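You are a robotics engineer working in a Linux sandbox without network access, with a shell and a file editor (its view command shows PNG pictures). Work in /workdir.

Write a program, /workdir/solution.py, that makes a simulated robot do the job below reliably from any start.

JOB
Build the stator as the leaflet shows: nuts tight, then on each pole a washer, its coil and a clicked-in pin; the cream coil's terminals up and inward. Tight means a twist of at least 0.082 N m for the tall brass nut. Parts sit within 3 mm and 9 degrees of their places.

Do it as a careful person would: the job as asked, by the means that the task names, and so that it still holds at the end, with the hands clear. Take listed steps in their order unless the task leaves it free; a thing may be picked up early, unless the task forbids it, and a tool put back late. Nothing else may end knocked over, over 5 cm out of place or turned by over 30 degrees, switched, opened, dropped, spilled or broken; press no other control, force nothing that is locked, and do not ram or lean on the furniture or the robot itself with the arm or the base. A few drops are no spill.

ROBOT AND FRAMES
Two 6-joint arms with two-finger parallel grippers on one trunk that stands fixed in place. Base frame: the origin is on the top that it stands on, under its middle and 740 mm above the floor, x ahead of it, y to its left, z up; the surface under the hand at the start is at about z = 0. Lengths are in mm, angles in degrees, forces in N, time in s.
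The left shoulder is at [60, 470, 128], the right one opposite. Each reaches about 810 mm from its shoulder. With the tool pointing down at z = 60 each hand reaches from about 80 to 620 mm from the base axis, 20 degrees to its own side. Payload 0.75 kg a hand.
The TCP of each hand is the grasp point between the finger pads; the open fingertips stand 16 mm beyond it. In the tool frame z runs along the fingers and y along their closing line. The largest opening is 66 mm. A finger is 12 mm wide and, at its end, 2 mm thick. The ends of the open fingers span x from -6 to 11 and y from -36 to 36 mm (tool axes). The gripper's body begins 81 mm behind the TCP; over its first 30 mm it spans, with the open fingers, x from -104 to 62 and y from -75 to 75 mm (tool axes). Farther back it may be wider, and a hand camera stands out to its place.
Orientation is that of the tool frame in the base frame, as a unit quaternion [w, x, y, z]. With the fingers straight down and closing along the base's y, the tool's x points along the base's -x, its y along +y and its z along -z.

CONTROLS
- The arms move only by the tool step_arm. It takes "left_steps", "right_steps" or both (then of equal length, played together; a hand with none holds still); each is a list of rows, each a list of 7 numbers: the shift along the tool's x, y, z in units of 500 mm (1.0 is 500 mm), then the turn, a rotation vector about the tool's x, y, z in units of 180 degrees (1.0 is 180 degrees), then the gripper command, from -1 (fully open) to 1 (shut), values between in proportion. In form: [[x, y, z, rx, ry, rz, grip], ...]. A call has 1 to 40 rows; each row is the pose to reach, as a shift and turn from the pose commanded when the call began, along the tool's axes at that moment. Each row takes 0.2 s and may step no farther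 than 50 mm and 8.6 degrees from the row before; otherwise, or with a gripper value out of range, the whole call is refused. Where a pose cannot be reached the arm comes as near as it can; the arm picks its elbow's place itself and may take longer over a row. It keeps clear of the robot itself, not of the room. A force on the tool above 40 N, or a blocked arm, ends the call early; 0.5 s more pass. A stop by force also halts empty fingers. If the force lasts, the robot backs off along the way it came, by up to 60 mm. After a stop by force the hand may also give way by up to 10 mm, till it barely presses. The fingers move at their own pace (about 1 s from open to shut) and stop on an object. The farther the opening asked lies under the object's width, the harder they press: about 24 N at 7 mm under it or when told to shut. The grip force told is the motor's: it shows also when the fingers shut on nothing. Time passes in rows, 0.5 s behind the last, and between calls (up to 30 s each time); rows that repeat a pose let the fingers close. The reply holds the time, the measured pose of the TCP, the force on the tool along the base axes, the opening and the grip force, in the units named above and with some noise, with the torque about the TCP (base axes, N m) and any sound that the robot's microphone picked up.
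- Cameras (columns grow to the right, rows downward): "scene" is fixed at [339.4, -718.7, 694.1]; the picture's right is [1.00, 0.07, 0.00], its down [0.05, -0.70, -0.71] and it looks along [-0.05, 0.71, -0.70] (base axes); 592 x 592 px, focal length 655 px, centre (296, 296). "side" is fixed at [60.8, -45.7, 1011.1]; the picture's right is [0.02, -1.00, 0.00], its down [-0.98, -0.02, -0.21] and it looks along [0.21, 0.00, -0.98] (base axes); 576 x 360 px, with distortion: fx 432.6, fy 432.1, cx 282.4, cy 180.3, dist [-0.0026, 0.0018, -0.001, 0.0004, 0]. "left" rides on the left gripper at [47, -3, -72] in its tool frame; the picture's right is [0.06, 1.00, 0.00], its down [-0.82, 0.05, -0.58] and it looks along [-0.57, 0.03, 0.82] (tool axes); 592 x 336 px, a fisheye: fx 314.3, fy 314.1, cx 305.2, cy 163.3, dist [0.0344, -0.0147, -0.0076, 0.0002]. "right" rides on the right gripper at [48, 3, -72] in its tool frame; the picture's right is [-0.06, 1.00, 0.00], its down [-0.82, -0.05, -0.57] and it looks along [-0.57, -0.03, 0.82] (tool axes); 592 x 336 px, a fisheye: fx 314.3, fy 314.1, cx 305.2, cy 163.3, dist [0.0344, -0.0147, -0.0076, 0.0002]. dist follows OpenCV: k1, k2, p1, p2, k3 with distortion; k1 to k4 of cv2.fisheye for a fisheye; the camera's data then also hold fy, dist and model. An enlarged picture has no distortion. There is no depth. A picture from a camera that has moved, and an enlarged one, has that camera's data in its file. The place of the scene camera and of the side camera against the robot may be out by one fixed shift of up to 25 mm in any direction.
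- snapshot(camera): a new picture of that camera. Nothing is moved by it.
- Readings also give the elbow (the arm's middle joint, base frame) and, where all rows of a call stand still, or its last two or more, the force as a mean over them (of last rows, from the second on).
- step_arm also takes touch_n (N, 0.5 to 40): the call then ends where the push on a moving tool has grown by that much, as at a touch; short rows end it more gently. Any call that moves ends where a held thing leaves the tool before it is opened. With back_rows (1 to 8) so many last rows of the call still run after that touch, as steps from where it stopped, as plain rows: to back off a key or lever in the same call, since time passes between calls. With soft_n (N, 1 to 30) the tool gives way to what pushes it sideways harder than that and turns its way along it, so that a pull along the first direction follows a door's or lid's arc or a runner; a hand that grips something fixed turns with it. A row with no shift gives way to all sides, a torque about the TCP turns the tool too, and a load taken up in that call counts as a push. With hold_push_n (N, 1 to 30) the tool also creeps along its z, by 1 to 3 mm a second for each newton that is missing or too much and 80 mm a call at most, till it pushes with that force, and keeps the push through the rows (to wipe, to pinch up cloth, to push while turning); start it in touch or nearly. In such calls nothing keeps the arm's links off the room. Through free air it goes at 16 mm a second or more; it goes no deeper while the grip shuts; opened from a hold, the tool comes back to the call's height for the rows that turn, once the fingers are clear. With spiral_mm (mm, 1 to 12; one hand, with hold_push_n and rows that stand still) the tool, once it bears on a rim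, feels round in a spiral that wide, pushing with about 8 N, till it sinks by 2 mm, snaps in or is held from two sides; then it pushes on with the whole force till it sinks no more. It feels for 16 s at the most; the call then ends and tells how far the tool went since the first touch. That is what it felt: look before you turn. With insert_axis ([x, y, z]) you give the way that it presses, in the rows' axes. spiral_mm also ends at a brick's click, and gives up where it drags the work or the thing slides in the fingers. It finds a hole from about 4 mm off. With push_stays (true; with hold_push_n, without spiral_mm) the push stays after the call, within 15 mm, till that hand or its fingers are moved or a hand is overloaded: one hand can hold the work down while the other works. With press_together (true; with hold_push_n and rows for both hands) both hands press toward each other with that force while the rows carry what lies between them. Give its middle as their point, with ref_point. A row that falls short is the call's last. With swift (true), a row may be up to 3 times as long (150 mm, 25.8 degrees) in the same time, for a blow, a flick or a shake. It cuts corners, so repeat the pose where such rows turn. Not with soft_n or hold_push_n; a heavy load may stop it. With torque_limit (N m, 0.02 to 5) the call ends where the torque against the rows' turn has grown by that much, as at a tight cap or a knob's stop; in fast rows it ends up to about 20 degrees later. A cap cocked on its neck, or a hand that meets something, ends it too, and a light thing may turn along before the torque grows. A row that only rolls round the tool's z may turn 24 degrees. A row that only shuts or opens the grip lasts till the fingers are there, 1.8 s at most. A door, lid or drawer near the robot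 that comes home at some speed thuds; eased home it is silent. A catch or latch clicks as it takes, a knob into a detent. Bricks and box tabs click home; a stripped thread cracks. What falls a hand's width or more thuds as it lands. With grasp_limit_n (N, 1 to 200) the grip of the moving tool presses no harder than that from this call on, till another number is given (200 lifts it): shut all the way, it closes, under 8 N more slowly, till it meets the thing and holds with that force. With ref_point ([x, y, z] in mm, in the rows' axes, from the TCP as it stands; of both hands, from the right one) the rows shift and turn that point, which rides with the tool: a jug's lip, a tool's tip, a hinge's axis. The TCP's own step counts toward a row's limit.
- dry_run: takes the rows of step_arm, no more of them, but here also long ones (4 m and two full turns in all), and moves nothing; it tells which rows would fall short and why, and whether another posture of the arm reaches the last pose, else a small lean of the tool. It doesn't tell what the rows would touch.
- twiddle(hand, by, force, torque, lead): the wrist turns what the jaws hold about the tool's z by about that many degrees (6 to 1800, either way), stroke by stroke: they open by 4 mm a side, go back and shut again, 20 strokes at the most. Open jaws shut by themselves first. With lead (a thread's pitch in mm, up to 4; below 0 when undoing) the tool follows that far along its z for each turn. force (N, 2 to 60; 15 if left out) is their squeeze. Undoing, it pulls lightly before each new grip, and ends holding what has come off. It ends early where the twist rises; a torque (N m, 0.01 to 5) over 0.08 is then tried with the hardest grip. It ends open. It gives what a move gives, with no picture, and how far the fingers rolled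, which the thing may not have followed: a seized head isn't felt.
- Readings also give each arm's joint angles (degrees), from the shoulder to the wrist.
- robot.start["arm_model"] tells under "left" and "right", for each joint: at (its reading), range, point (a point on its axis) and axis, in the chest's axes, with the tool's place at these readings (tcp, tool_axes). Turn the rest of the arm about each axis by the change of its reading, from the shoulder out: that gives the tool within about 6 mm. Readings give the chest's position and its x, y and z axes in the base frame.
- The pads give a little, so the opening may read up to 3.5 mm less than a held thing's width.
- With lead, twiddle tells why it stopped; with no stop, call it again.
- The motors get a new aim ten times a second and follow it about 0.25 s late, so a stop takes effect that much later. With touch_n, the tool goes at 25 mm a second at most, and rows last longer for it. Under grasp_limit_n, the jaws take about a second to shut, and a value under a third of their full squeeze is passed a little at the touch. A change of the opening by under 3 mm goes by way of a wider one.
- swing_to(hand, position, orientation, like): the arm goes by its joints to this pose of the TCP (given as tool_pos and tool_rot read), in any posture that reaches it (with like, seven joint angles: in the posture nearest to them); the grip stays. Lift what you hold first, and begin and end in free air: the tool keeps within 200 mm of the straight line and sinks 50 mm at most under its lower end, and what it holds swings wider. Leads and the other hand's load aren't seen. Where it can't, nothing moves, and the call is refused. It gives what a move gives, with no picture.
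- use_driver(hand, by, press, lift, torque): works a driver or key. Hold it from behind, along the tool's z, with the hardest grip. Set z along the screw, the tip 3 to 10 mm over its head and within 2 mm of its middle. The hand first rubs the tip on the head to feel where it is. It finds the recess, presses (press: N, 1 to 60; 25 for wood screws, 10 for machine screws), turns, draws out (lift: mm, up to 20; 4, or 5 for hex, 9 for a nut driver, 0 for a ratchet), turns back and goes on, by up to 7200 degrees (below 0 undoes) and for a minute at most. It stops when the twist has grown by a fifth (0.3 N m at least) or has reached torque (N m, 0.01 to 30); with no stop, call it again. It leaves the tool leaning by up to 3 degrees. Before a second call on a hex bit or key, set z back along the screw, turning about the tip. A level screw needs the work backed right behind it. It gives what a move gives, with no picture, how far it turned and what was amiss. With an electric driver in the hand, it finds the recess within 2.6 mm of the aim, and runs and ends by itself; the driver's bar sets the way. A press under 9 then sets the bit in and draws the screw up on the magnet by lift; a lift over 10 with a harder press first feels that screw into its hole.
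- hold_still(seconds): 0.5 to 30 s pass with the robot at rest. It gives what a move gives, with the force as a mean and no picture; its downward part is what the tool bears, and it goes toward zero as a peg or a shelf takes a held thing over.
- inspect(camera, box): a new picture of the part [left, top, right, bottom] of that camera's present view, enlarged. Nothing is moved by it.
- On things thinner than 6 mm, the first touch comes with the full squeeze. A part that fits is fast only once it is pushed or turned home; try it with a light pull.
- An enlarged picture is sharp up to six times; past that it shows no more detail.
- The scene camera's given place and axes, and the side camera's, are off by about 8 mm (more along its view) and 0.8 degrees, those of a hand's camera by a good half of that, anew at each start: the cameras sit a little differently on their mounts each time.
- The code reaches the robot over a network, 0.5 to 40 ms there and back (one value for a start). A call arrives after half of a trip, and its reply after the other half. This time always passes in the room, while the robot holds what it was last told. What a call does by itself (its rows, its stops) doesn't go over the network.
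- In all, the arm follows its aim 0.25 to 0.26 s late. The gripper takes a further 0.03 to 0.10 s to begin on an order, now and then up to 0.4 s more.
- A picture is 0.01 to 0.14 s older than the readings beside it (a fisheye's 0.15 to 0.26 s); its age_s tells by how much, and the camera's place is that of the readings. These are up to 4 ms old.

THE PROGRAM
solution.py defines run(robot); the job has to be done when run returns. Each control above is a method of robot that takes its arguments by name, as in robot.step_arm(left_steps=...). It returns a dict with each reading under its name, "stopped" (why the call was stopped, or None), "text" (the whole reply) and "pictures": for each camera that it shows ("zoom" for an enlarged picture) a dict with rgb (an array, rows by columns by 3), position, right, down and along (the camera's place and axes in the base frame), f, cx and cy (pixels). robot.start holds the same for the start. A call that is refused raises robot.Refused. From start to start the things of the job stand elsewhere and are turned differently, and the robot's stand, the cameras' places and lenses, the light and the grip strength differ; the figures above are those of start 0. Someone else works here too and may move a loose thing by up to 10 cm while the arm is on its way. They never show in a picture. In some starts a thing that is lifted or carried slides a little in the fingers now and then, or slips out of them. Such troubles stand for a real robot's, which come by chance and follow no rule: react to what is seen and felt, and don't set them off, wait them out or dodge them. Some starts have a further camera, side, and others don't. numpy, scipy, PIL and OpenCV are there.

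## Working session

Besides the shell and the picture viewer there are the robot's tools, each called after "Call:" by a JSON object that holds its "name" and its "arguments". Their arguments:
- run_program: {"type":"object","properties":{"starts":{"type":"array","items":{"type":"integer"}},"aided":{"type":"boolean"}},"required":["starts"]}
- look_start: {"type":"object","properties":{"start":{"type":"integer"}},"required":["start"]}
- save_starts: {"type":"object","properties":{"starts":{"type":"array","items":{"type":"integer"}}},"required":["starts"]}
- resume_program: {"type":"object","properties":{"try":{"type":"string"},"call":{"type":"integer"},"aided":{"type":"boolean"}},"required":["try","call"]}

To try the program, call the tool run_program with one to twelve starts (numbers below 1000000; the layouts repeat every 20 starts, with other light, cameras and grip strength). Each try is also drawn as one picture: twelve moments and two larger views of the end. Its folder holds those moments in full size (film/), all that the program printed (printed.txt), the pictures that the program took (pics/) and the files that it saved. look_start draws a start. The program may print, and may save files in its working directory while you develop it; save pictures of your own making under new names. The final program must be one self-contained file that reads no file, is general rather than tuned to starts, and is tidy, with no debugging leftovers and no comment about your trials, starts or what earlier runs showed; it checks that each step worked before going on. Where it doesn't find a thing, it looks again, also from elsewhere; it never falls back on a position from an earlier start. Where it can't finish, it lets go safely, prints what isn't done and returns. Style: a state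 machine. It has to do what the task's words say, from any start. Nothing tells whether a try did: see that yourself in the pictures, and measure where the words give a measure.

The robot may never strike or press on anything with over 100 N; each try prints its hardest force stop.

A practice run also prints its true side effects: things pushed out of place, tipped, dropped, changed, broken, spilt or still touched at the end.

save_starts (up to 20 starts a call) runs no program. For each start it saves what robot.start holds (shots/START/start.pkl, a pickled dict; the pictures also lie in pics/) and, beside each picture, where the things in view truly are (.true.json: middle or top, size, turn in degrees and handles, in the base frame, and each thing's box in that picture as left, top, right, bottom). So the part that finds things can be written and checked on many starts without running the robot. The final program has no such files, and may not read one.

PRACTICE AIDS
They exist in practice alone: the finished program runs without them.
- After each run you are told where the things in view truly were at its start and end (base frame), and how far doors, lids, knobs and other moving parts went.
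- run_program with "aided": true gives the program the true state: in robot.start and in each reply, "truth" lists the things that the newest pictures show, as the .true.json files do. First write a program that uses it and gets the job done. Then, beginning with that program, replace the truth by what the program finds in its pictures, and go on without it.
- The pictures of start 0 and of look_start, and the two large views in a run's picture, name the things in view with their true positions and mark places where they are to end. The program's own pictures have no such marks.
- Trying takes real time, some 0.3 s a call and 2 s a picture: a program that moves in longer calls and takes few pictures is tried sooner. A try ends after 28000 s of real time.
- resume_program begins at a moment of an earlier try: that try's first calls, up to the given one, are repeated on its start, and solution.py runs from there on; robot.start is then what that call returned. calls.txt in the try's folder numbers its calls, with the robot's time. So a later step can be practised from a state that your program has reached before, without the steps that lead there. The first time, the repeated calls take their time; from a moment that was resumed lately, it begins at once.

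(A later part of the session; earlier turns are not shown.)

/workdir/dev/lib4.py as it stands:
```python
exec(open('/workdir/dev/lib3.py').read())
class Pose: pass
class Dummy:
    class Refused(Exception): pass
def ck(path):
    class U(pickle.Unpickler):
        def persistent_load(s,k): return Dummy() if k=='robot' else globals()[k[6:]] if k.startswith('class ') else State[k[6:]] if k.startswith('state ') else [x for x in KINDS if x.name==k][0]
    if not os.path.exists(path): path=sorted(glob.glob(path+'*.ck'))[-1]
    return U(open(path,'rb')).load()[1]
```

Call:
{"name": "run_program", "arguments": {"starts": [82,83,85,86,87,88,89,91,92,94,99,110], "aided": false}}

```text
start 82: the program ran to its end; ended at 1808 s after 1097 calls; force stops 0; side effects: none; picture: runs/049_start82/film.png
truly, at the start (base frame, mm): five-pole core middle [379.0, 125.0, 6.0], turned -96.0 degrees; red pole washer middle [230.0, -245.0, 19.0], turned -104.0 degrees; cream source coil middle [400.0, -99.0, 18.0], turned -7.0 degrees; red pole washer middle [222.0, -276.0, 19.0], turned -104.0 degrees; copper lighting coil middle [382.0, 273.0, 15.0], turned 167.0 degrees; red pole washer middle [215.0, -307.0, 19.0], turned -104.0 degrees; green charging coil middle [226.0, 83.0, 15.0], turned -13.0 degrees; red pole washer middle [207.0, -338.0, 19.0], turned -104.0 degrees; green charging coil middle [186.0, 18.0, 15.0], turned 91.0 degrees; red pole washer middle [199.0, -370.0, 19.0], turned -104.0 degrees; copper lighting coil middle [266.0, 150.0, 15.0], turned -91.0 degrees; black pickup middle [160.0, -174.0, 14.0], turned -72.0 degrees; tall brass nut middle [435.0, -214.0, 6.0], turned 124.0 degrees; tall brass nut middle [317.0, -414.0,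 6.0], turned -93.0 degrees; yellow locking pin middle [94.0, -236.0, 11.0], turned -107.0 degrees; yellow locking pin middle [193.0, -88.0, 11.0], turned -163.0 degrees
truly, at the end (base frame, mm): five-pole core middle [294.0, -50.0, 48.0], turned -91.0 degrees; red pole washer middle [289.0, -77.0, 47.0], turned -109.0 degrees; cream source coil middle [260.0, -49.0, 51.0], turned 179.0 degrees; red pole washer middle [321.0, -32.0, 47.0], turned -144.0 degrees; copper lighting coil middle [287.0, -12.0, 47.0], turned 107.0 degrees; red pole washer middle [269.0, -49.0, 47.0], turned 179.0 degrees; green charging coil middle [330.0, -26.0, 47.0], turned -144.0 degrees; red pole washer middle [320.0, -68.0, 47.0], turned -37.0 degrees; green charging coil middle [329.0, -74.0, 47.0], turned 143.0 degrees; red pole washer middle [289.0, -23.0, 47.0], turned -73.0 degrees; copper lighting coil middle [286.0, -87.0, 47.0], turned -109.0 degrees; black pickup middle [360.0, -50.0, 40.0], turned 90.0 degrees; tall brass nut middle [305.0, -71.0, 60.0], turned -99.0 degrees; tall brass nut middle [305.0, -30.0, 60.0], turned -80.0 degrees; yellow locking pin middle [281.0, 3.0, 54.0], turned -128.0 degrees; yellow locking pin middle [242.0, -49.0, 54.0], turned -109.0 degrees
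The stator is built.

start 83: the program ran to its end; ended at 803 s after 459 calls; force stops 0; side effects: none; picture: runs/049_start83/film.png
truly, at the start (base frame, mm): five-pole core middle [289.0, 210.0, 6.0], turned -125.0 degrees; red pole washer middle [289.0, -191.0, 19.0], turned -98.0 degrees; cream source coil middle [218.0, -13.0, 18.0], turned -4.0 degrees; red pole washer middle [285.0, -222.0, 19.0], turned -98.0 degrees; copper lighting coil middle [242.0, 68.0, 15.0], turned 43.0 degrees; red pole washer middle [281.0, -254.0, 19.0], turned -98.0 degrees; green charging coil middle [164.0, -168.0, 15.0], turned -85.0 degrees; red pole washer middle [276.0, -286.0, 19.0], turned -98.0 degrees; green charging coil middle [340.0, 87.0, 15.0], turned -70.0 degrees; red pole washer middle [272.0, -318.0, 19.0], turned -98.0 degrees; copper lighting coil middle [81.0, 47.0, 15.0], turned -154.0 degrees; black pickup middle [594.0, -317.0, 14.0], turned -54.0 degrees; tall brass nut middle [258.0, -143.0, 6.0], turned 80.0 degrees; tall brass nut middle [403.0, 60.0, 6.0], turned -35.0 degrees; yellow locking pin middle [554.0, -217.0, 11.0], turned 79.0 degrees; yellow locking pin middle [470.0, -383.0, 11.0], turned -21.0 degrees
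truly, at the end (base frame, mm): five-pole core middle [344.0, -50.0, 48.0], turned -91.0 degrees; red pole washer middle [289.0, -191.0, 19.0], turned -98.0 degrees; cream source coil middle [218.0, -13.0, 18.0], turned -4.0 degrees; red pole washer middle [285.0, -222.0, 19.0], turned -98.0 degrees; copper lighting coil middle [242.0, 68.0, 15.0], turned 43.0 degrees; red pole washer middle [281.0, -254.0, 19.0], turned -98.0 degrees; green charging coil middle [164.0, -168.0, 15.0], turned -85.0 degrees; red pole washer middle [276.0, -286.0, 19.0], turned -98.0 degrees; green charging coil middle [340.0, 87.0, 15.0], turned -70.0 degrees; red pole washer middle [272.0, -318.0, 19.0], turned -98.0 degrees; copper lighting coil middle [81.0, 47.0, 15.0], turned -154.0 degrees; black pickup middle [594.0, -317.0, 14.0], turned -54.0 degrees; tall brass nut middle [355.0, -71.0, 60.0], turned 77.0 degrees; tall brass nut middle [403.0, 60.0, 6.0], turned -35.0 degrees; yellow locking pin middle [554.0, -217.0, 11.0], turned 79.0 degrees; yellow locking pin middle [470.0, -383.0, 11.0], turned -21.0 degrees
Not done: nut, washer, washer, washer, washer, washer, cream coil, copper coil, copper coil, green coil, green coil, pin, pin, pin, pin, pin, pickup (no nut was found that the fingers can take).

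start 85: the program ran to its end; ended at 1889 s after 1154 calls; force stops 0; side effects: none; picture: runs/049_start85/film.png
truly, at the start (base frame, mm): five-pole core middle [424.0, 246.0, 6.0], turned -9.0 degrees; red pole washer middle [242.0, 9.0, 19.0], turned -87.0 degrees; cream source coil middle [221.0, 183.0, 18.0], turned -100.0 degrees; red pole washer middle [243.0, -23.0, 19.0], turned -87.0 degrees; copper lighting coil middle [156.0, 201.0, 15.0], turned -44.0 degrees; red pole washer middle [245.0, -55.0, 19.0], turned -87.0 degrees; green charging coil middle [160.0, -6.0, 15.0], turned -16.0 degrees; red pole washer middle [246.0, -87.0, 19.0], turned -87.0 degrees; green charging coil middle [60.0, 270.0, 15.0], turned 41.0 degrees; red pole washer middle [248.0, -119.0, 19.0], turned -87.0 degrees; copper lighting coil middle [289.0, 175.0, 15.0], turned 132.0 degrees; black pickup middle [165.0, -81.0, 14.0], turned 124.0 degrees; tall brass nut middle [499.0, 80.0, 6.0], turned -165.0 degrees; tall brass nut middle [400.0, -290.0, 6.0], turned 42.0 degrees; yellow locking pin middle [449.0, -205.0, 11.0], turned 17.0 degrees; yellow locking pin middle [444.0, -126.0, 11.0], turned -67.0 degrees
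truly, at the end (base frame, mm): five-pole core middle [344.0, 50.0, 48.0], turned -91.0 degrees; red pole washer middle [319.0, 50.0, 47.0], turned -1.0 degrees; cream source coil middle [310.0, 50.0, 51.0], turned 179.0 degrees; red pole washer middle [372.0, 66.0, 47.0], turned -145.0 degrees; copper lighting coil middle [335.0, 13.0, 47.0], turned 71.0 degrees; red pole washer middle [370.0, 32.0, 47.0], turned -37.0 degrees; green charging coil middle [379.0, 27.0, 47.0], turned 143.0 degrees; red pole washer middle [338.0, 77.0, 47.0], turned -73.0 degrees; green charging coil middle [380.0, 72.0, 47.0], turned -145.0 degrees; red pole washer middle [339.0, 23.0, 47.0], turned -109.0 degrees; copper lighting coil middle [336.0, 87.0, 47.0], turned 107.0 degrees; black pickup middle [410.0, 50.0, 40.0], turned 90.0 degrees; tall brass nut middle [355.0, 70.0, 60.0], turned 44.0 degrees; tall brass nut middle [355.0, 29.0, 60.0], turned 107.0 degrees; yellow locking pin middle [330.0, -2.0, 54.0], turned -55.0 degrees; yellow locking pin middle [392.0, 17.0, 54.0], turned 89.0 degrees
The stator is built.

start 86: the program ran to its end; ended at 1662 s after 1044 calls; force stops 0; side effects: none; picture: runs/049_start86/film.png
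truly, at the start (base frame, mm): five-pole core middle [306.0, 221.0, 6.0], turned -9.0 degrees; red pole washer middle [225.0, -122.0, 19.0], turned -82.0 degrees; cream source coil middle [116.0, 161.0, 18.0], turned -147.0 degrees; red pole washer middle [230.0, -154.0, 19.0], turned -82.0 degrees; copper lighting coil middle [195.0, 53.0, 15.0], turned -153.0 degrees; red pole washer middle [234.0, -186.0, 19.0], turned -82.0 degrees; green charging coil middle [139.0, 277.0, 15.0], turned 88.0 degrees; red pole washer middle [239.0, -217.0, 19.0], turned -82.0 degrees; green charging coil middle [352.0, 338.0, 15.0], turned 24.0 degrees; red pole washer middle [243.0, -249.0, 19.0], turned -82.0 degrees; copper lighting coil middle [272.0, 338.0, 15.0], turned -143.0 degrees; black pickup middle [394.0, -343.0, 14.0], turned -97.0 degrees; tall brass nut middle [418.0, -188.0, 6.0], turned 50.0 degrees; tall brass nut middle [298.0, 128.0, 6.0], turned -73.0 degrees; yellow locking pin middle [64.0, 54.0, 11.0], turned -77.0 degrees; yellow locking pin middle [108.0, -274.0, 11.0], turned -97.0 degrees
truly, at the end (base frame, mm): five-pole core middle [294.0, 0.0, 48.0], turned -91.0 degrees; red pole washer middle [269.0, -1.0, 47.0], turned 179.0 degrees; cream source coil middle [260.0, 1.0, 51.0], turned 178.0 degrees; red pole washer middle [288.0, -28.0, 47.0], turned 71.0 degrees; copper lighting coil middle [285.0, -37.0, 47.0], turned -109.0 degrees; red pole washer middle [289.0, 27.0, 47.0], turned -73.0 degrees; green charging coil middle [330.0, 22.0, 47.0], turned 35.0 degrees; red pole washer middle [321.0, -18.0, 47.0], turned -37.0 degrees; green charging coil middle [329.0, -24.0, 47.0], turned 143.0 degrees; red pole washer middle [321.0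, 17.0, 47.0], turned -145.0 degrees; copper lighting coil middle [287.0, 37.0, 47.0], turned -73.0 degrees; black pickup middle [360.0, -1.0, 40.0], turned -90.0 degrees; tall brass nut middle [305.0, -21.0, 60.0], turned 2.0 degrees; tall brass nut middle [305.0, 20.0, 60.0], turned 144.0 degrees; yellow locking pin middle [282.0, 53.0, 54.0], turned -54.0 degrees; yellow locking pin middle [342.0, -34.0, 54.0], turned 91.0 degrees
The stator is built.

start 87: the program ran to its end; ended at 1600 s after 977 calls; force stops 0; side effects: none; picture: runs/049_start87/film.png
truly, at the start (base frame, mm): five-pole core middle [366.0, 69.0, 6.0], turned 121.0 degrees; red pole washer middle [198.0, -235.0, 19.0], turned -76.0 degrees; cream source coil middle [394.0, -168.0, 18.0], turned -18.0 degrees; red pole washer middle [206.0, -266.0, 19.0], turned -76.0 degrees; copper lighting coil middle [97.0, -19.0, 15.0], turned -141.0 degrees; red pole washer middle [213.0, -297.0, 19.0], turned -76.0 degrees; green charging coil middle [191.0, 41.0, 15.0], turned 13.0 degrees; red pole washer middle [221.0, -328.0, 19.0], turned -76.0 degrees; green charging coil middle [372.0, -239.0, 15.0], turned -42.0 degrees; red pole washer middle [229.0, -359.0, 19.0], turned -76.0 degrees; copper lighting coil middle [207.0, -42.0, 15.0], turned 171.0 degrees; black pickup middle [389.0, -446.0, 14.0], turned 145.0 degrees; tall brass nut middle [139.0, -134.0, 6.0], turned -164.0 degrees; tall brass nut middle [434.0, -131.0, 6.0], turned 66.0 degrees; yellow locking pin middle [138.0, -4.0, 11.0], turned -4.0 degrees; yellow locking pin middle [337.0, -416.0, 11.0], turned 36.0 degrees
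truly, at the end (base frame, mm): five-pole core middle [294.0, -100.0, 48.0], turned -90.0 degrees; red pole washer middle [322.0, -83.0, 47.0], turned -144.0 degrees; cream source coil middle [260.0, -99.0, 51.0], turned 180.0 degrees; red pole washer middle [321.0, -117.0, 47.0], turned 144.0 degrees; copper lighting coil middle [287.0, -137.0, 47.0], turned 72.0 degrees; red pole washer middle [289.0, -127.0, 47.0], turned -108.0 degrees; green charging coil middle [330.0, -122.0, 47.0], turned 144.0 degrees; red pole washer middle [269.0, -100.0, 47.0], turned 180.0 degrees; green charging coil middle [330.0, -77.0, 47.0], turned -144.0 degrees; red pole washer middle [290.0, -72.0, 47.0], turned -72.0 degrees; copper lighting coil middle [287.0, -62.0, 47.0], turned 107.0 degrees; black pickup middle [360.0, -100.0, 40.0], turned 90.0 degrees; tall brass nut middle [305.0, -121.0, 60.0], turned -44.0 degrees; tall brass nut middle [305.0, -80.0, 60.0], turned -75.0 degrees; yellow locking pin middle [281.0, -47.0, 54.0], turned -111.0 degrees; yellow locking pin middle [343.0, -132.0, 54.0], turned -69.0 degrees
The stator is built.

start 88: the program ran to its end; ended at 1607 s after 1018 calls; force stops 0; side effects: none; picture: runs/049_start88/film.png
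truly, at the start (base frame, mm): five-pole core middle [215.0, 136.0, 6.0], turned 62.0 degrees; red pole washer middle [276.0, -325.0, 19.0], turned -77.0 degrees; cream source coil middle [464.0, -47.0, 18.0], turned 5.0 degrees; red pole washer middle [284.0, -357.0, 19.0], turned -77.0 degrees; copper lighting coil middle [186.0, -89.0, 15.0], turned -130.0 degrees; red pole washer middle [291.0, -388.0, 19.0], turned -77.0 degrees; green charging coil middle [486.0, -105.0, 15.0], turned 18.0 degrees; red pole washer middle [299.0, -419.0, 19.0], turned -77.0 degrees; green charging coil middle [431.0, -288.0, 15.0], turned -170.0 degrees; red pole washer middle [306.0, -450.0, 19.0], turned -77.0 degrees; copper lighting coil middle [250.0, 7.0, 15.0], turned 46.0 degrees; black pickup middle [173.0, -162.0, 14.0], turned 42.0 degrees; tall brass nut middle [415.0, -382.0, 6.0], turned -158.0 degrees; tall brass nut middle [486.0, -152.0, 6.0], turned -71.0 degrees; yellow locking pin middle [490.0, -388.0, 11.0], turned 49.0 degrees; yellow locking pin middle [250.0, -249.0, 11.0], turned -7.0 degrees
truly, at the end (base frame, mm): five-pole core middle [345.0, -150.0, 48.0], turned -90.0 degrees; red pole washer middle [340.0, -122.0, 47.0], turned 107.0 degrees; cream source coil middle [311.0, -149.0, 51.0], turned 180.0 degrees; red pole washer middle [320.0, -150.0, 47.0], turned 0.0 degrees; copper lighting coil middle [336.0, -112.0, 47.0], turned 107.0 degrees; red pole washer middle [372.0, -167.0, 47.0], turned 144.0 degrees; green charging coil middle [380.0, -173.0, 47.0], turned 144.0 degrees; red pole washer middle [371.0, -133.0, 47.0], turned 36.0 degrees; green charging coil middle [380.0, -126.0, 47.0], turned -144.0 degrees; red pole washer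 middle [339.0, -177.0, 47.0], turned 72.0 degrees; copper lighting coil middle [337.0, -187.0, 47.0], turned 72.0 degrees; black pickup middle [410.0, -150.0, 40.0], turned 91.0 degrees; tall brass nut middle [355.0, -171.0, 60.0], turned 5.0 degrees; tall brass nut middle [355.0, -130.0, 60.0], turned -150.0 degrees; yellow locking pin middle [331.0, -97.0, 54.0], turned -161.0 degrees; yellow locking pin middle [393.0, -117.0, 54.0], turned 86.0 degrees
The stator is built.

start 89: the program ran to its end; ended at 1758 s after 1078 calls; force stops 0; side effects: none; picture: runs/049_start89/film.png
truly, at the start (base frame, mm): five-pole core middle [442.0, 247.0, 6.0], turned 2.0 degrees; red pole washer middle [147.0, -7.0, 19.0], turned -81.0 degrees; cream source coil middle [204.0, 84.0, 18.0], turned 3.0 degrees; red pole washer middle [152.0, -39.0, 19.0], turned -81.0 degrees; copper lighting coil middle [124.0, 69.0, 15.0], turned -42.0 degrees; red pole washer middle [157.0, -71.0, 19.0], turned -81.0 degrees; green charging coil middle [337.0, 206.0, 15.0], turned -112.0 degrees; red pole washer middle [162.0, -102.0, 19.0], turned -81.0 degrees; green charging coil middle [459.0, 132.0, 15.0], turned -167.0 degrees; red pole washer middle [167.0, -134.0, 19.0], turned -81.0 degrees; copper lighting coil middle [481.0, 6.0, 15.0], turned 104.0 degrees; black pickup middle [465.0, 55.0, 14.0], turned -127.0 degrees; tall brass nut middle [216.0, 40.0, 6.0], turned 51.0 degrees; tall brass nut middle [535.0, -211.0, 6.0], turned -29.0 degrees; yellow locking pin middle [429.0, -232.0, 11.0], turned 168.0 degrees; yellow locking pin middle [272.0, -103.0, 11.0], turned -29.0 degrees
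truly, at the end (base frame, mm): five-pole core middle [345.0, 50.0, 48.0], turned -89.0 degrees; red pole washer middle [339.0, 77.0, 47.0], turned -71.0 degrees; cream source coil middle [310.0, 49.0, 51.0], turned -180.0 degrees; red pole washer middle [372.0, 34.0, 47.0], turned -35.0 degrees; copper lighting coil middle [336.0, 13.0, 47.0], turned -107.0 degrees; red pole washer middle [371.0, 67.0, 47.0], turned -143.0 degrees; green charging coil middle [380.0, 27.0, 47.0], turned 145.0 degrees; red pole washer middle [319.0, 49.0, 47.0], turned 0.0 degrees; green charging coil middle [379.0, 74.0, 47.0], turned 37.0 degrees; red pole washer middle [339.0, 22.0, 47.0], turned -107.0 degrees; copper lighting coil middle [336.0, 87.0, 47.0], turned 109.0 degrees; black pickup middle [410.0, 50.0, 40.0], turned 89.0 degrees; tall brass nut middle [355.0, 70.0, 60.0], turned 26.0 degrees; tall brass nut middle [355.0, 29.0, 60.0], turned 7.0 degrees; yellow locking pin middle [394.0, 18.0, 54.0], turned 159.0 degrees; yellow locking pin middle [392.0, 83.0, 54.0], turned -92.0 degrees
The stator is built.

start 91: the program ran to its end; ended at 1758 s after 1071 calls; force stops 0; side effects: none; picture: runs/049_start91/film.png
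truly, at the start (base frame, mm): five-pole core middle [292.0, 253.0, 6.0], turned -67.0 degrees; red pole washer middle [175.0, -220.0, 19.0], turned -74.0 degrees; cream source coil middle [202.0, -77.0, 18.0], turned 53.0 degrees; red pole washer middle [184.0, -251.0, 19.0], turned -74.0 degrees; copper lighting coil middle [294.0, 124.0, 15.0], turned 91.0 degrees; red pole washer middle [193.0, -282.0, 19.0], turned -74.0 degrees; green charging coil middle [168.0, -146.0, 15.0], turned -97.0 degrees; red pole washer middle [201.0, -312.0, 19.0], turned -74.0 degrees; green charging coil middle [146.0, 0.0, 15.0], turned -39.0 degrees; red pole washer middle [210.0, -343.0, 19.0], turned -74.0 degrees; copper lighting coil middle [221.0, 96.0, 15.0], turned 4.0 degrees; black pickup middle [407.0, -51.0, 14.0], turned -18.0 degrees; tall brass nut middle [93.0, -63.0, 6.0], turned -50.0 degrees; tall brass nut middle [101.0, -276.0, 6.0], turned 38.0 degrees; yellow locking pin middle [541.0, -371.0, 11.0], turned -96.0 degrees; yellow locking pin middle [401.0, -356.0, 11.0], turned -67.0 degrees
truly, at the end (base frame, mm): five-pole core middle [294.0, -50.0, 48.0], turned -91.0 degrees; red pole washer middle [175.0, -221.0, 19.0], turned -74.0 degrees; cream source coil middle [202.0, -77.0, 18.0], turned 53.0 degrees; red pole washer middle [289.0, -79.0, 47.0], turned -109.0 degrees; copper lighting coil middle [146.0, 79.0, 10.0], turned 133.0 degrees; red pole washer middle [269.0, -49.0, 47.0], turned 179.0 degrees; green charging coil middle [168.0, -146.0, 15.0], turned -97.0 degrees; red pole washer middle [288.0, -21.0, 47.0], turned 107.0 degrees; green charging coil middle [146.0, 0.0, 15.0], turned -39.0 degrees; red pole washer middle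 [321.0, -67.0, 47.0], turned 143.0 degrees; copper lighting coil middle [221.0, 96.0, 15.0], turned 4.0 degrees; black pickup middle [407.0, -51.0, 14.0], turned -18.0 degrees; tall brass nut middle [305.0, -71.0, 60.0], turned 2.0 degrees; tall brass nut middle [305.0, -30.0, 60.0], turned -36.0 degrees; yellow locking pin middle [541.0, -371.0, 11.0], turned -96.0 degrees; yellow locking pin middle [401.0, -356.0, 11.0], turned -67.0 degrees
Not done: washer, cream coil, copper coil, copper coil, green coil, green coil, pin, pin, pin, pin, pin, pickup (no washer was found that the fingers can take).

start 92: the program ran to its end; ended at 1743 s after 1040 calls; force stops 0; side effects: none; picture: runs/049_start92/film.png
truly, at the start (base frame, mm): five-pole core middle [431.0, 292.0, 6.0], turned -167.0 degrees; red pole washer middle [192.0, -144.0, 19.0], turned -92.0 degrees; cream source coil middle [431.0, 184.0, 18.0], turned 49.0 degrees; red pole washer middle [190.0, -176.0, 19.0], turned -92.0 degrees; copper lighting coil middle [134.0, 60.0, 15.0], turned -58.0 degrees; red pole washer middle [189.0, -208.0, 19.0], turned -92.0 degrees; green charging coil middle [261.0, 133.0, 15.0], turned -78.0 degrees; red pole washer middle [188.0, -240.0, 19.0], turned -92.0 degrees; green charging coil middle [248.0, 230.0, 15.0], turned 63.0 degrees; red pole washer middle [186.0, -272.0, 19.0], turned -92.0 degrees; copper lighting coil middle [236.0, 46.0, 15.0], turned -127.0 degrees; black pickup middle [443.0, -137.0, 14.0], turned 149.0 degrees; tall brass nut middle [274.0, -148.0, 6.0], turned 35.0 degrees; tall brass nut middle [559.0, -245.0, 6.0], turned -75.0 degrees; yellow locking pin middle [273.0, -316.0, 11.0], turned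 76.0 degrees; yellow locking pin middle [446.0, 64.0, 11.0], turned -60.0 degrees
truly, at the end (base frame, mm): five-pole core middle [344.0, 0.0, 48.0], turned -90.0 degrees; red pole washer middle [371.0, -17.0, 47.0], turned -36.0 degrees; cream source coil middle [310.0, -1.0, 51.0], turned -180.0 degrees; red pole washer middle [319.0, -1.0, 47.0], turned -180.0 degrees; copper lighting coil middle [336.0, 37.0, 47.0], turned -72.0 degrees; red pole washer middle [338.0, 27.0, 47.0], turned -72.0 degrees; green charging coil middle [379.0, -23.0, 47.0], turned -36.0 degrees; red pole washer middle [371.0, 17.0, 47.0], turned -144.0 degrees; green charging coil middle [379.0, 24.0, 47.0], turned -144.0 degrees; red pole washer middle [338.0, -27.0, 47.0], turned -108.0 degrees; copper lighting coil middle [336.0, -37.0, 47.0], turned -108.0 degrees; black pickup middle [410.0, 0.0, 40.0], turned 90.0 degrees; tall brass nut middle [355.0, -21.0, 60.0], turned -175.0 degrees; tall brass nut middle [355.0, 20.0, 60.0], turned -77.0 degrees; yellow locking pin middle [331.0, -53.0, 54.0], turned -15.0 degrees; yellow locking pin middle [331.0, 53.0, 54.0], turned -132.0 degrees
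The stator is built.

start 94: the program ran to its end; ended at 1745 s after 1062 calls; force stops 0; side effects: none; picture: runs/049_start94/film.png
truly, at the start (base frame, mm): five-pole core middle [301.0, 172.0, 6.0], turned -4.0 degrees; red pole washer middle [246.0, -212.0, 19.0], turned -87.0 degrees; cream source coil middle [170.0, -18.0, 18.0], turned 100.0 degrees; red pole washer middle [248.0, -243.0, 19.0], turned -87.0 degrees; copper lighting coil middle [408.0, -8.0, 15.0], turned -141.0 degrees; red pole washer middle [250.0, -275.0, 19.0], turned -87.0 degrees; green charging coil middle [186.0, 55.0, 15.0], turned 95.0 degrees; red pole washer middle [252.0, -307.0, 19.0], turned -87.0 degrees; green charging coil middle [45.0, 180.0, 15.0], turned -39.0 degrees; red pole washer middle [253.0, -339.0, 19.0], turned -87.0 degrees; copper lighting coil middle [428.0, -82.0, 15.0], turned 80.0 degrees; black pickup middle [166.0, -194.0, 14.0], turned 24.0 degrees; tall brass nut middle [444.0, 108.0, 6.0], turned 179.0 degrees; tall brass nut middle [440.0, -183.0, 6.0], turned -63.0 degrees; yellow locking pin middle [433.0, -151.0, 11.0], turned 9.0 degrees; yellow locking pin middle [242.0, 63.0, 11.0], turned 44.0 degrees
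truly, at the end (base frame, mm): five-pole core middle [294.0, -100.0, 48.0], turned -91.0 degrees; red pole washer middle [269.0, -98.0, 47.0], turned -1.0 degrees; cream source coil middle [260.0, -99.0, 51.0], turned 179.0 degrees; red pole washer middle [289.0, -73.0, 47.0], turned -73.0 degrees; copper lighting coil middle [286.0, -137.0, 47.0], turned -109.0 degrees; red pole washer middle [289.0, -127.0, 47.0], turned -109.0 degrees; green charging coil middle [330.0, -123.0, 47.0], turned 143.0 degrees; red pole washer middle [322.0, -84.0, 47.0], turned -145.0 degrees; green charging coil middle [330.0, -77.0, 47.0], turned 35.0 degrees; red pole washer middle [322.0, -117.0, 47.0], turned -37.0 degrees; copper lighting coil middle [287.0, -62.0, 47.0], turned -73.0 degrees; black pickup middle [360.0, -100.0, 40.0], turned 90.0 degrees; tall brass nut middle [305.0, -80.0, 60.0], turned -18.0 degrees; tall brass nut middle [305.0, -121.0, 60.0], turned -45.0 degrees; yellow locking pin middle [280.0, -152.0, 54.0], turned -107.0 degrees; yellow locking pin middle [282.0, -47.0, 54.0], turned -102.0 degrees
The stator is built.

start 99: the program ran to its end; ended at 2030 s after 1240 calls; force stops 0; side effects: none; picture: runs/049_start99/film.png
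truly, at the start (base frame, mm): five-pole core middle [369.0, 208.0, 6.0], turned -46.0 degrees; red pole washer middle [279.0, -220.0, 19.0], turned -81.0 degrees; cream source coil middle [217.0, -65.0, 18.0], turned -81.0 degrees; red pole washer middle [284.0, -251.0, 19.0], turned -81.0 degrees; copper lighting coil middle [166.0, -13.0, 15.0], turned -35.0 degrees; red pole washer middle [289.0, -283.0, 19.0], turned -81.0 degrees; green charging coil middle [129.0, 237.0, 15.0], turned 105.0 degrees; red pole washer middle [294.0, -314.0, 19.0], turned -81.0 degrees; green charging coil middle [276.0, 62.0, 15.0], turned 56.0 degrees; red pole washer middle [299.0, -346.0, 19.0], turned -81.0 degrees; copper lighting coil middle [89.0, 24.0, 15.0], turned 10.0 degrees; black pickup middle [162.0, -201.0, 14.0], turned -102.0 degrees; tall brass nut middle [263.0, -24.0, 6.0], turned 82.0 degrees; tall brass nut middle [501.0, -24.0, 6.0], turned 41.0 degrees; yellow locking pin middle [470.0, -34.0, 11.0], turned 18.0 degrees; yellow locking pin middle [167.0, -131.0, 11.0], turned 74.0 degrees
truly, at the end (base frame, mm): five-pole core middle [345.0, -50.0, 48.0], turned -90.0 degrees; red pole washer middle [339.0, -77.0, 47.0], turned -108.0 degrees; cream source coil middle [310.0, -50.0, 51.0], turned -180.0 degrees; red pole washer middle [371.0, -67.0, 47.0], turned -36.0 degrees; copper lighting coil middle [336.0, -87.0, 47.0], turned 72.0 degrees; red pole washer middle [339.0, -23.0, 47.0], turned 108.0 degrees; green charging coil middle [380.0, -27.0, 47.0], turned 36.0 degrees; red pole washer middle [319.0, -50.0, 47.0], turned -180.0 degrees; green charging coil middle [380.0, -72.0, 47.0], turned 145.0 degrees; red pole washer middle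 [372.0, -34.0, 47.0], turned 36.0 degrees; copper lighting coil middle [337.0, -13.0, 47.0], turned 108.0 degrees; black pickup middle [410.0, -50.0, 40.0], turned 90.0 degrees; tall brass nut middle [355.0, -71.0, 60.0], turned -154.0 degrees; tall brass nut middle [355.0, -30.0, 60.0], turned 41.0 degrees; yellow locking pin middle [393.0, -82.0, 54.0], turned 117.0 degrees; yellow locking pin middle [293.0, -50.0, 54.0], turned -15.0 degrees
The stator is built.

start 110: the program ran to its end; ended at 2222 s after 1271 calls; force stops 0; side effects: none; picture: runs/049_start110/film.png
truly, at the start (base frame, mm): five-pole core middle [58.0, 148.0, 6.0], turned 26.0 degrees; red pole washer middle [196.0, -156.0, 19.0], turned -113.0 degrees; cream source coil middle [396.0, 1.0, 18.0], turned 139.0 degrees; red pole washer middle [183.0, -186.0, 19.0], turned -113.0 degrees; copper lighting coil middle [128.0, -34.0, 15.0], turned 79.0 degrees; red pole washer middle [171.0, -215.0, 19.0], turned -113.0 degrees; green charging coil middle [216.0, 0.0, 15.0], turned -10.0 degrees; red pole washer middle [158.0, -245.0, 19.0], turned -113.0 degrees; green charging coil middle [386.0, 212.0, 15.0], turned -22.0 degrees; red pole washer middle [146.0, -274.0, 19.0], turned -113.0 degrees; copper lighting coil middle [181.0, -91.0, 15.0], turned -60.0 degrees; black pickup middle [55.0, -231.0, 14.0], turned 170.0 degrees; tall brass nut middle [193.0, -47.0, 6.0], turned -70.0 degrees; tall brass nut middle [431.0, -173.0, 6.0], turned 2.0 degrees; yellow locking pin middle [400.0, 76.0, 6.0], turned 125.0 degrees; yellow locking pin middle [425.0, 93.0, 11.0], turned -32.0 degrees
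truly, at the end (base frame, mm): five-pole core middle [295.0, 0.0, 48.0], turned -91.0 degrees; red pole washer middle [321.0, -18.0, 47.0], turned -37.0 degrees; cream source coil middle [260.0, 0.0, 51.0], turned 180.0 degrees; red pole washer middle [269.0, 0.0, 47.0], turned 179.0 degrees; copper lighting coil middle [287.0, 37.0, 47.0], turned 107.0 degrees; red pole washer middle [289.0, -28.0, 47.0], turned -109.0 degrees; green charging coil middle [330.0, -25.0, 47.0], turned 143.0 degrees; red pole washer middle [321.0, 17.0, 47.0], turned -145.0 degrees; green charging coil middle [330.0, 22.0, 47.0], turned -145.0 degrees; red pole washer middle [290.0, 27.0, 47.0], turned -73.0 degrees; copper lighting coil middle [285.0, -37.0, 47.0], turned 71.0 degrees; black pickup middle [360.0, 0.0, 40.0], turned 90.0 degrees; tall brass nut middle [305.0, -21.0, 60.0], turned 124.0 degrees; tall brass nut middle [305.0, 20.0, 60.0], turned 148.0 degrees; yellow locking pin middle [343.0, 32.0, 54.0], turned 95.0 degrees; yellow locking pin middle [282.0, 53.0, 54.0], turned -130.0 degrees
The stator is built.
```

```bash
cd /workdir && cat dev/lib5.py && cat dev/wide.py && cat dev/mont.py && cat dev/ends.py && ls runs/049_start83 runs/049_start83/pics | head -30; python dev/wide.py dev/m.jpg 049_start83 049_start91
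```

```text
exec(open('/workdir/dev/lib4.py').read())
def pics(run):
    return {int(os.path.basename(f).split('_')[0]):f for f in glob.glob(f'/workdir/runs/{run}/pics/*_zoom.json')}
def getview(f,arm):
    p=json.load(open(f));p['rgb']=cv2.imread(f[:-4]+'png')[:,:,::-1];v=View(p);v.no=int(os.path.basename(f).split('_')[0])
    v.q=arm.links.solve(v.pose@inv(arm.told_mount))[0];v.pose=arm.pose(v.q)@arm.mount;arm.width=66;arm.mask_fingers(v);v.arm=arm;return v
def nearest_arm(f,arms):
    p=json.load(open(f));at=np.array(p['position'])+np.array(p['along'])*p['position'][2]/-p['along'][2]
    return min(arms,key=lambda a:norm(a.links.shoulder-at))
def replay(run):
    cache=f'/workdir/dev/cache_{run}.pkl'
    s=int(run.split('start')[1]);arms=arms_of(s);P=pics(run);N=sorted(P)
    if os.path.exists(cache): offs,fx,k=pickle.load(open(cache,'rb'))
    else:
        C=Calibration(arms);k=0
        for arm in arms:
            seen=tried=0
            while seen<5 and tried<9:
                if not C.sightings: C.guess(320-90*(tried//5),(-40,-190,110,-300,220)[tried%5])
                seen+=C.sight(arm,getview(P[N[k]],arm));k+=1;tried+=1
        offs,fx=[(a.offset,a.mount) for a in arms],C.fixture();pickle.dump((offs,fx,k),open(cache,'wb'))
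    for a,(o,m) in zip(arms,offs): a.offset,a.mount=o,m
    B=Bench(arms);B.fixture=fx;V=[]
    for j,n in enumerate(N[k:k+16]):
        if abs(json.load(open(P[n]))['f']-546)>1: break
        V.append(getview(P[n],arms[j<6] if j<12 else nearest_arm(P[n],arms)))
    return B,V,P
KN={k.name:k for k in KINDS}
def state(run):
    """bench without the pickup, survey views"""
    if run[:3] in('044','047'):
        B,V,P=replay(run);V=V[:13]
        if not os.path.exists(f'/workdir/dev/bench_{run}.pkl'): B.find_leaflet(V);B.find_racks(V);return B,V
        st=pickle.load(open(f'/workdir/dev/bench_{run}.pkl','rb'))
        B.leaflet=st['leaflet'];B.racks=[Block(*r) for r in st['racks']];B.parts=[Part(KN[n],p) for n,p in st['parts']];return B,V
    d=f'/workdir/runs/{run}/';n0=int(os.path.basename(sorted(glob.glob(d+'c*_survey.ck'))[0])[1:5]);f=sorted(glob.glob(d+'c*_plan.ck'))[0];n1=int(os.path.basename(f)[1:5])
    o=ck(f).bench;B=Bench(o.arms);B.fixture,B.leaflet,B.racks=o.fixture,o.leaflet,o.racks;B.parts=[p for p in o.parts if p.kind is not PICKUP]
    return B,[load(f) for f in sorted(glob.glob(d+'v*.pkl')) if n0<int(os.path.basename(f)[1:5])<=n1]
def truth(run,name='pickup'):
    return np.array([t for t in things(int(run.split('start')[1])) if name in t['name']][0]['centre'])
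import sys,json,glob,os
sys.path.insert(0,'/workdir/dev')
from mont import mont
out=[]
for run in sys.argv[2:]:
    fs=sorted(glob.glob(f'runs/{run}/pics/*_zoom.json'),key=lambda f:int(os.path.basename(f).split('_')[0]))
    w=[f for f in fs if abs(json.load(open(f))['f']-546)<25]
    n=[int(os.path.basename(f).split('_')[0]) for f in w]
    print(run,n)
    out+= [f[:-4]+'png' for f,k in zip(w,n) if 15<k<140]
mont(out,sys.argv[1],7,280)
import sys,cv2,numpy as np,os
def mont(files,out,cols=3,size=None,labels=True):
    ims=[]
    for f in files:
        im=cv2.imread(f) if isinstance(f,str) else f
        if im is None: continue
        if size: im=cv2.resize(im,(size,int(im.shape[0]*size/im.shape[1])),interpolation=cv2.INTER_AREA)
        if labels and isinstance(f,str): cv2.putText(im,os.path.basename(f)[:-4],(4,18),0,0.6,(0,255,255),2)
        ims.append(im)
    h=max(i.shape[0] for i in ims);w=max(i.shape[1] for i in ims)
    M=np.zeros((h*((len(ims)+cols-1)//cols),w*min(cols,len(ims)),3),np.uint8)
    for k,i in enumerate(ims): M[k//cols*h:k//cols*h+i.shape[0],k%cols*w:k%cols*w+i.shape[1]]=i
    cv2.imwrite(out,M)
if __name__=='__main__':
    mont(sys.argv[4:],sys.argv[1],int(sys.argv[2]),int(sys.argv[3]) or None)
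import sys,glob,cv2,numpy as np,re,os
tiles=[]
for d in sorted(glob.glob('/workdir/runs/%s_start*'%sys.argv[1])):
    f=sorted(glob.glob(d+'/film/11_*.png'))[-1];im=cv2.imread(f);hsv=cv2.cvtColor(im,cv2.COLOR_BGR2HSV)
    g=((hsv[...,0]>55)&(hsv[...,0]<80)&(hsv[...,1]>110)&(hsv[...,2]>60)).astype(np.float32);y=((hsv[...,0]>18)&(hsv[...,0]<32)&(hsv[...,1]>150)&(hsv[...,2]>120)).astype(np.float32)
    s=cv2.GaussianBlur(g,(0,0),16)*cv2.GaussianBlur(y,(0,0),16);r,c=np.unravel_index(s.argmax(),s.shape)
    h=im.shape[0]//13;a=cv2.resize(cv2.getRectSubPix(im,(2*h,2*h),(float(c)-h*0.2,float(r))),(300,300),interpolation=cv2.INTER_CUBIC)
    z=max(glob.glob(d+'/pics/*_zoom.png'),key=lambda p:int(os.path.basename(p).split('_')[0]));b=cv2.resize(cv2.imread(z),(300,300))
    cv2.putText(a,d.split('start')[-1],(4,20),0,0.7,(0,255,255),2);tiles.append(np.hstack([a,b]))
tiles+=[tiles[0]*0]*(-len(tiles)%3)
cv2.imwrite('/workdir/dev/m.jpg',np.vstack([np.hstack(tiles[i:i+3]) for i in range(0,len(tiles),3)]))
runs/049_start83:
calls.txt
film
film.png
pics
printed.txt
solution.py

runs/049_start83/pics:
000_left.json
000_left.png
000_right.json
000_right.png
000_scene.json
000_scene.png
000_side.json
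000_side.png
007_zoom.json
007_zoom.png
012_zoom.json
012_zoom.png
015_zoom.json
015_zoom.png
017_zoom.json
017_zoom.png
020_zoom.json
020_zoom.png
026_zoom.json
026_zoom.png
030_zoom.json
049_start83 [7, 33, 38, 40, 43, 45, 48, 50, 53, 57, 59, 62, 64, 67, 69, 72, 74, 76, 79, 81, 83, 87, 89, 91, 94, 96, 98, 100, 105, 107, 110, 113, 115, 118, 121, 123, 126, 128, 130, 132, 135, 138, 140, 143, 196, 198, 200, 202, 204, 206, 210, 212, 214, 216, 218, 220, 222, 227, 229, 231, 234, 236, 239, 393, 397, 399, 401, 403, 406, 408, 411, 415, 417, 419, 421, 423, 425, 428, 430, 432, 436, 438, 440, 443, 445, 447, 449, 452, 456, 458, 460, 462, 464, 466, 468, 470, 474, 476, 479, 482, 484, 486, 488, 490, 492, 494, 496, 498, 501, 504, 506]
049_start91 [6, 36, 38, 41, 43, 45, 48, 50, 55, 58, 60, 63, 65, 67, 70, 625, 628, 631, 634, 637, 640, 643, 645, 648, 650, 652, 654, 656, 658, 660, 662, 664, 666, 668, 670, 675, 677, 679, 682, 685, 687, 689, 691, 693, 695, 697, 699, 703, 705, 707, 709, 711, 713, 715, 719, 722, 725, 728, 730, 732, 734, 737, 739, 741, 743, 745, 747, 749, 751, 755, 757, 759, 762, 764, 766, 768, 772, 774, 777, 779, 781, 783, 785, 787, 789, 791, 795, 798, 801, 803, 807, 809, 811, 813, 815, 817, 819, 821, 824, 827, 830, 832, 835, 845, 847, 849, 851, 853, 855, 857, 859, 862, 864, 1023, 1025, 1027, 1029, 1031, 1033, 1035, 1038, 1040, 1042, 1045, 1048, 1050, 1052, 1054, 1056, 1058, 1062, 1064, 1067, 1070, 1072, 1075, 1077, 1079, 1081, 1083, 1085, 1087, 1089, 1091, 1093, 1095, 1097, 1100, 1102, 1104, 1107, 1110, 1112, 1114, 1117, 1119, 1121, 1123, 1125, 1128, 1130, 1132]
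```

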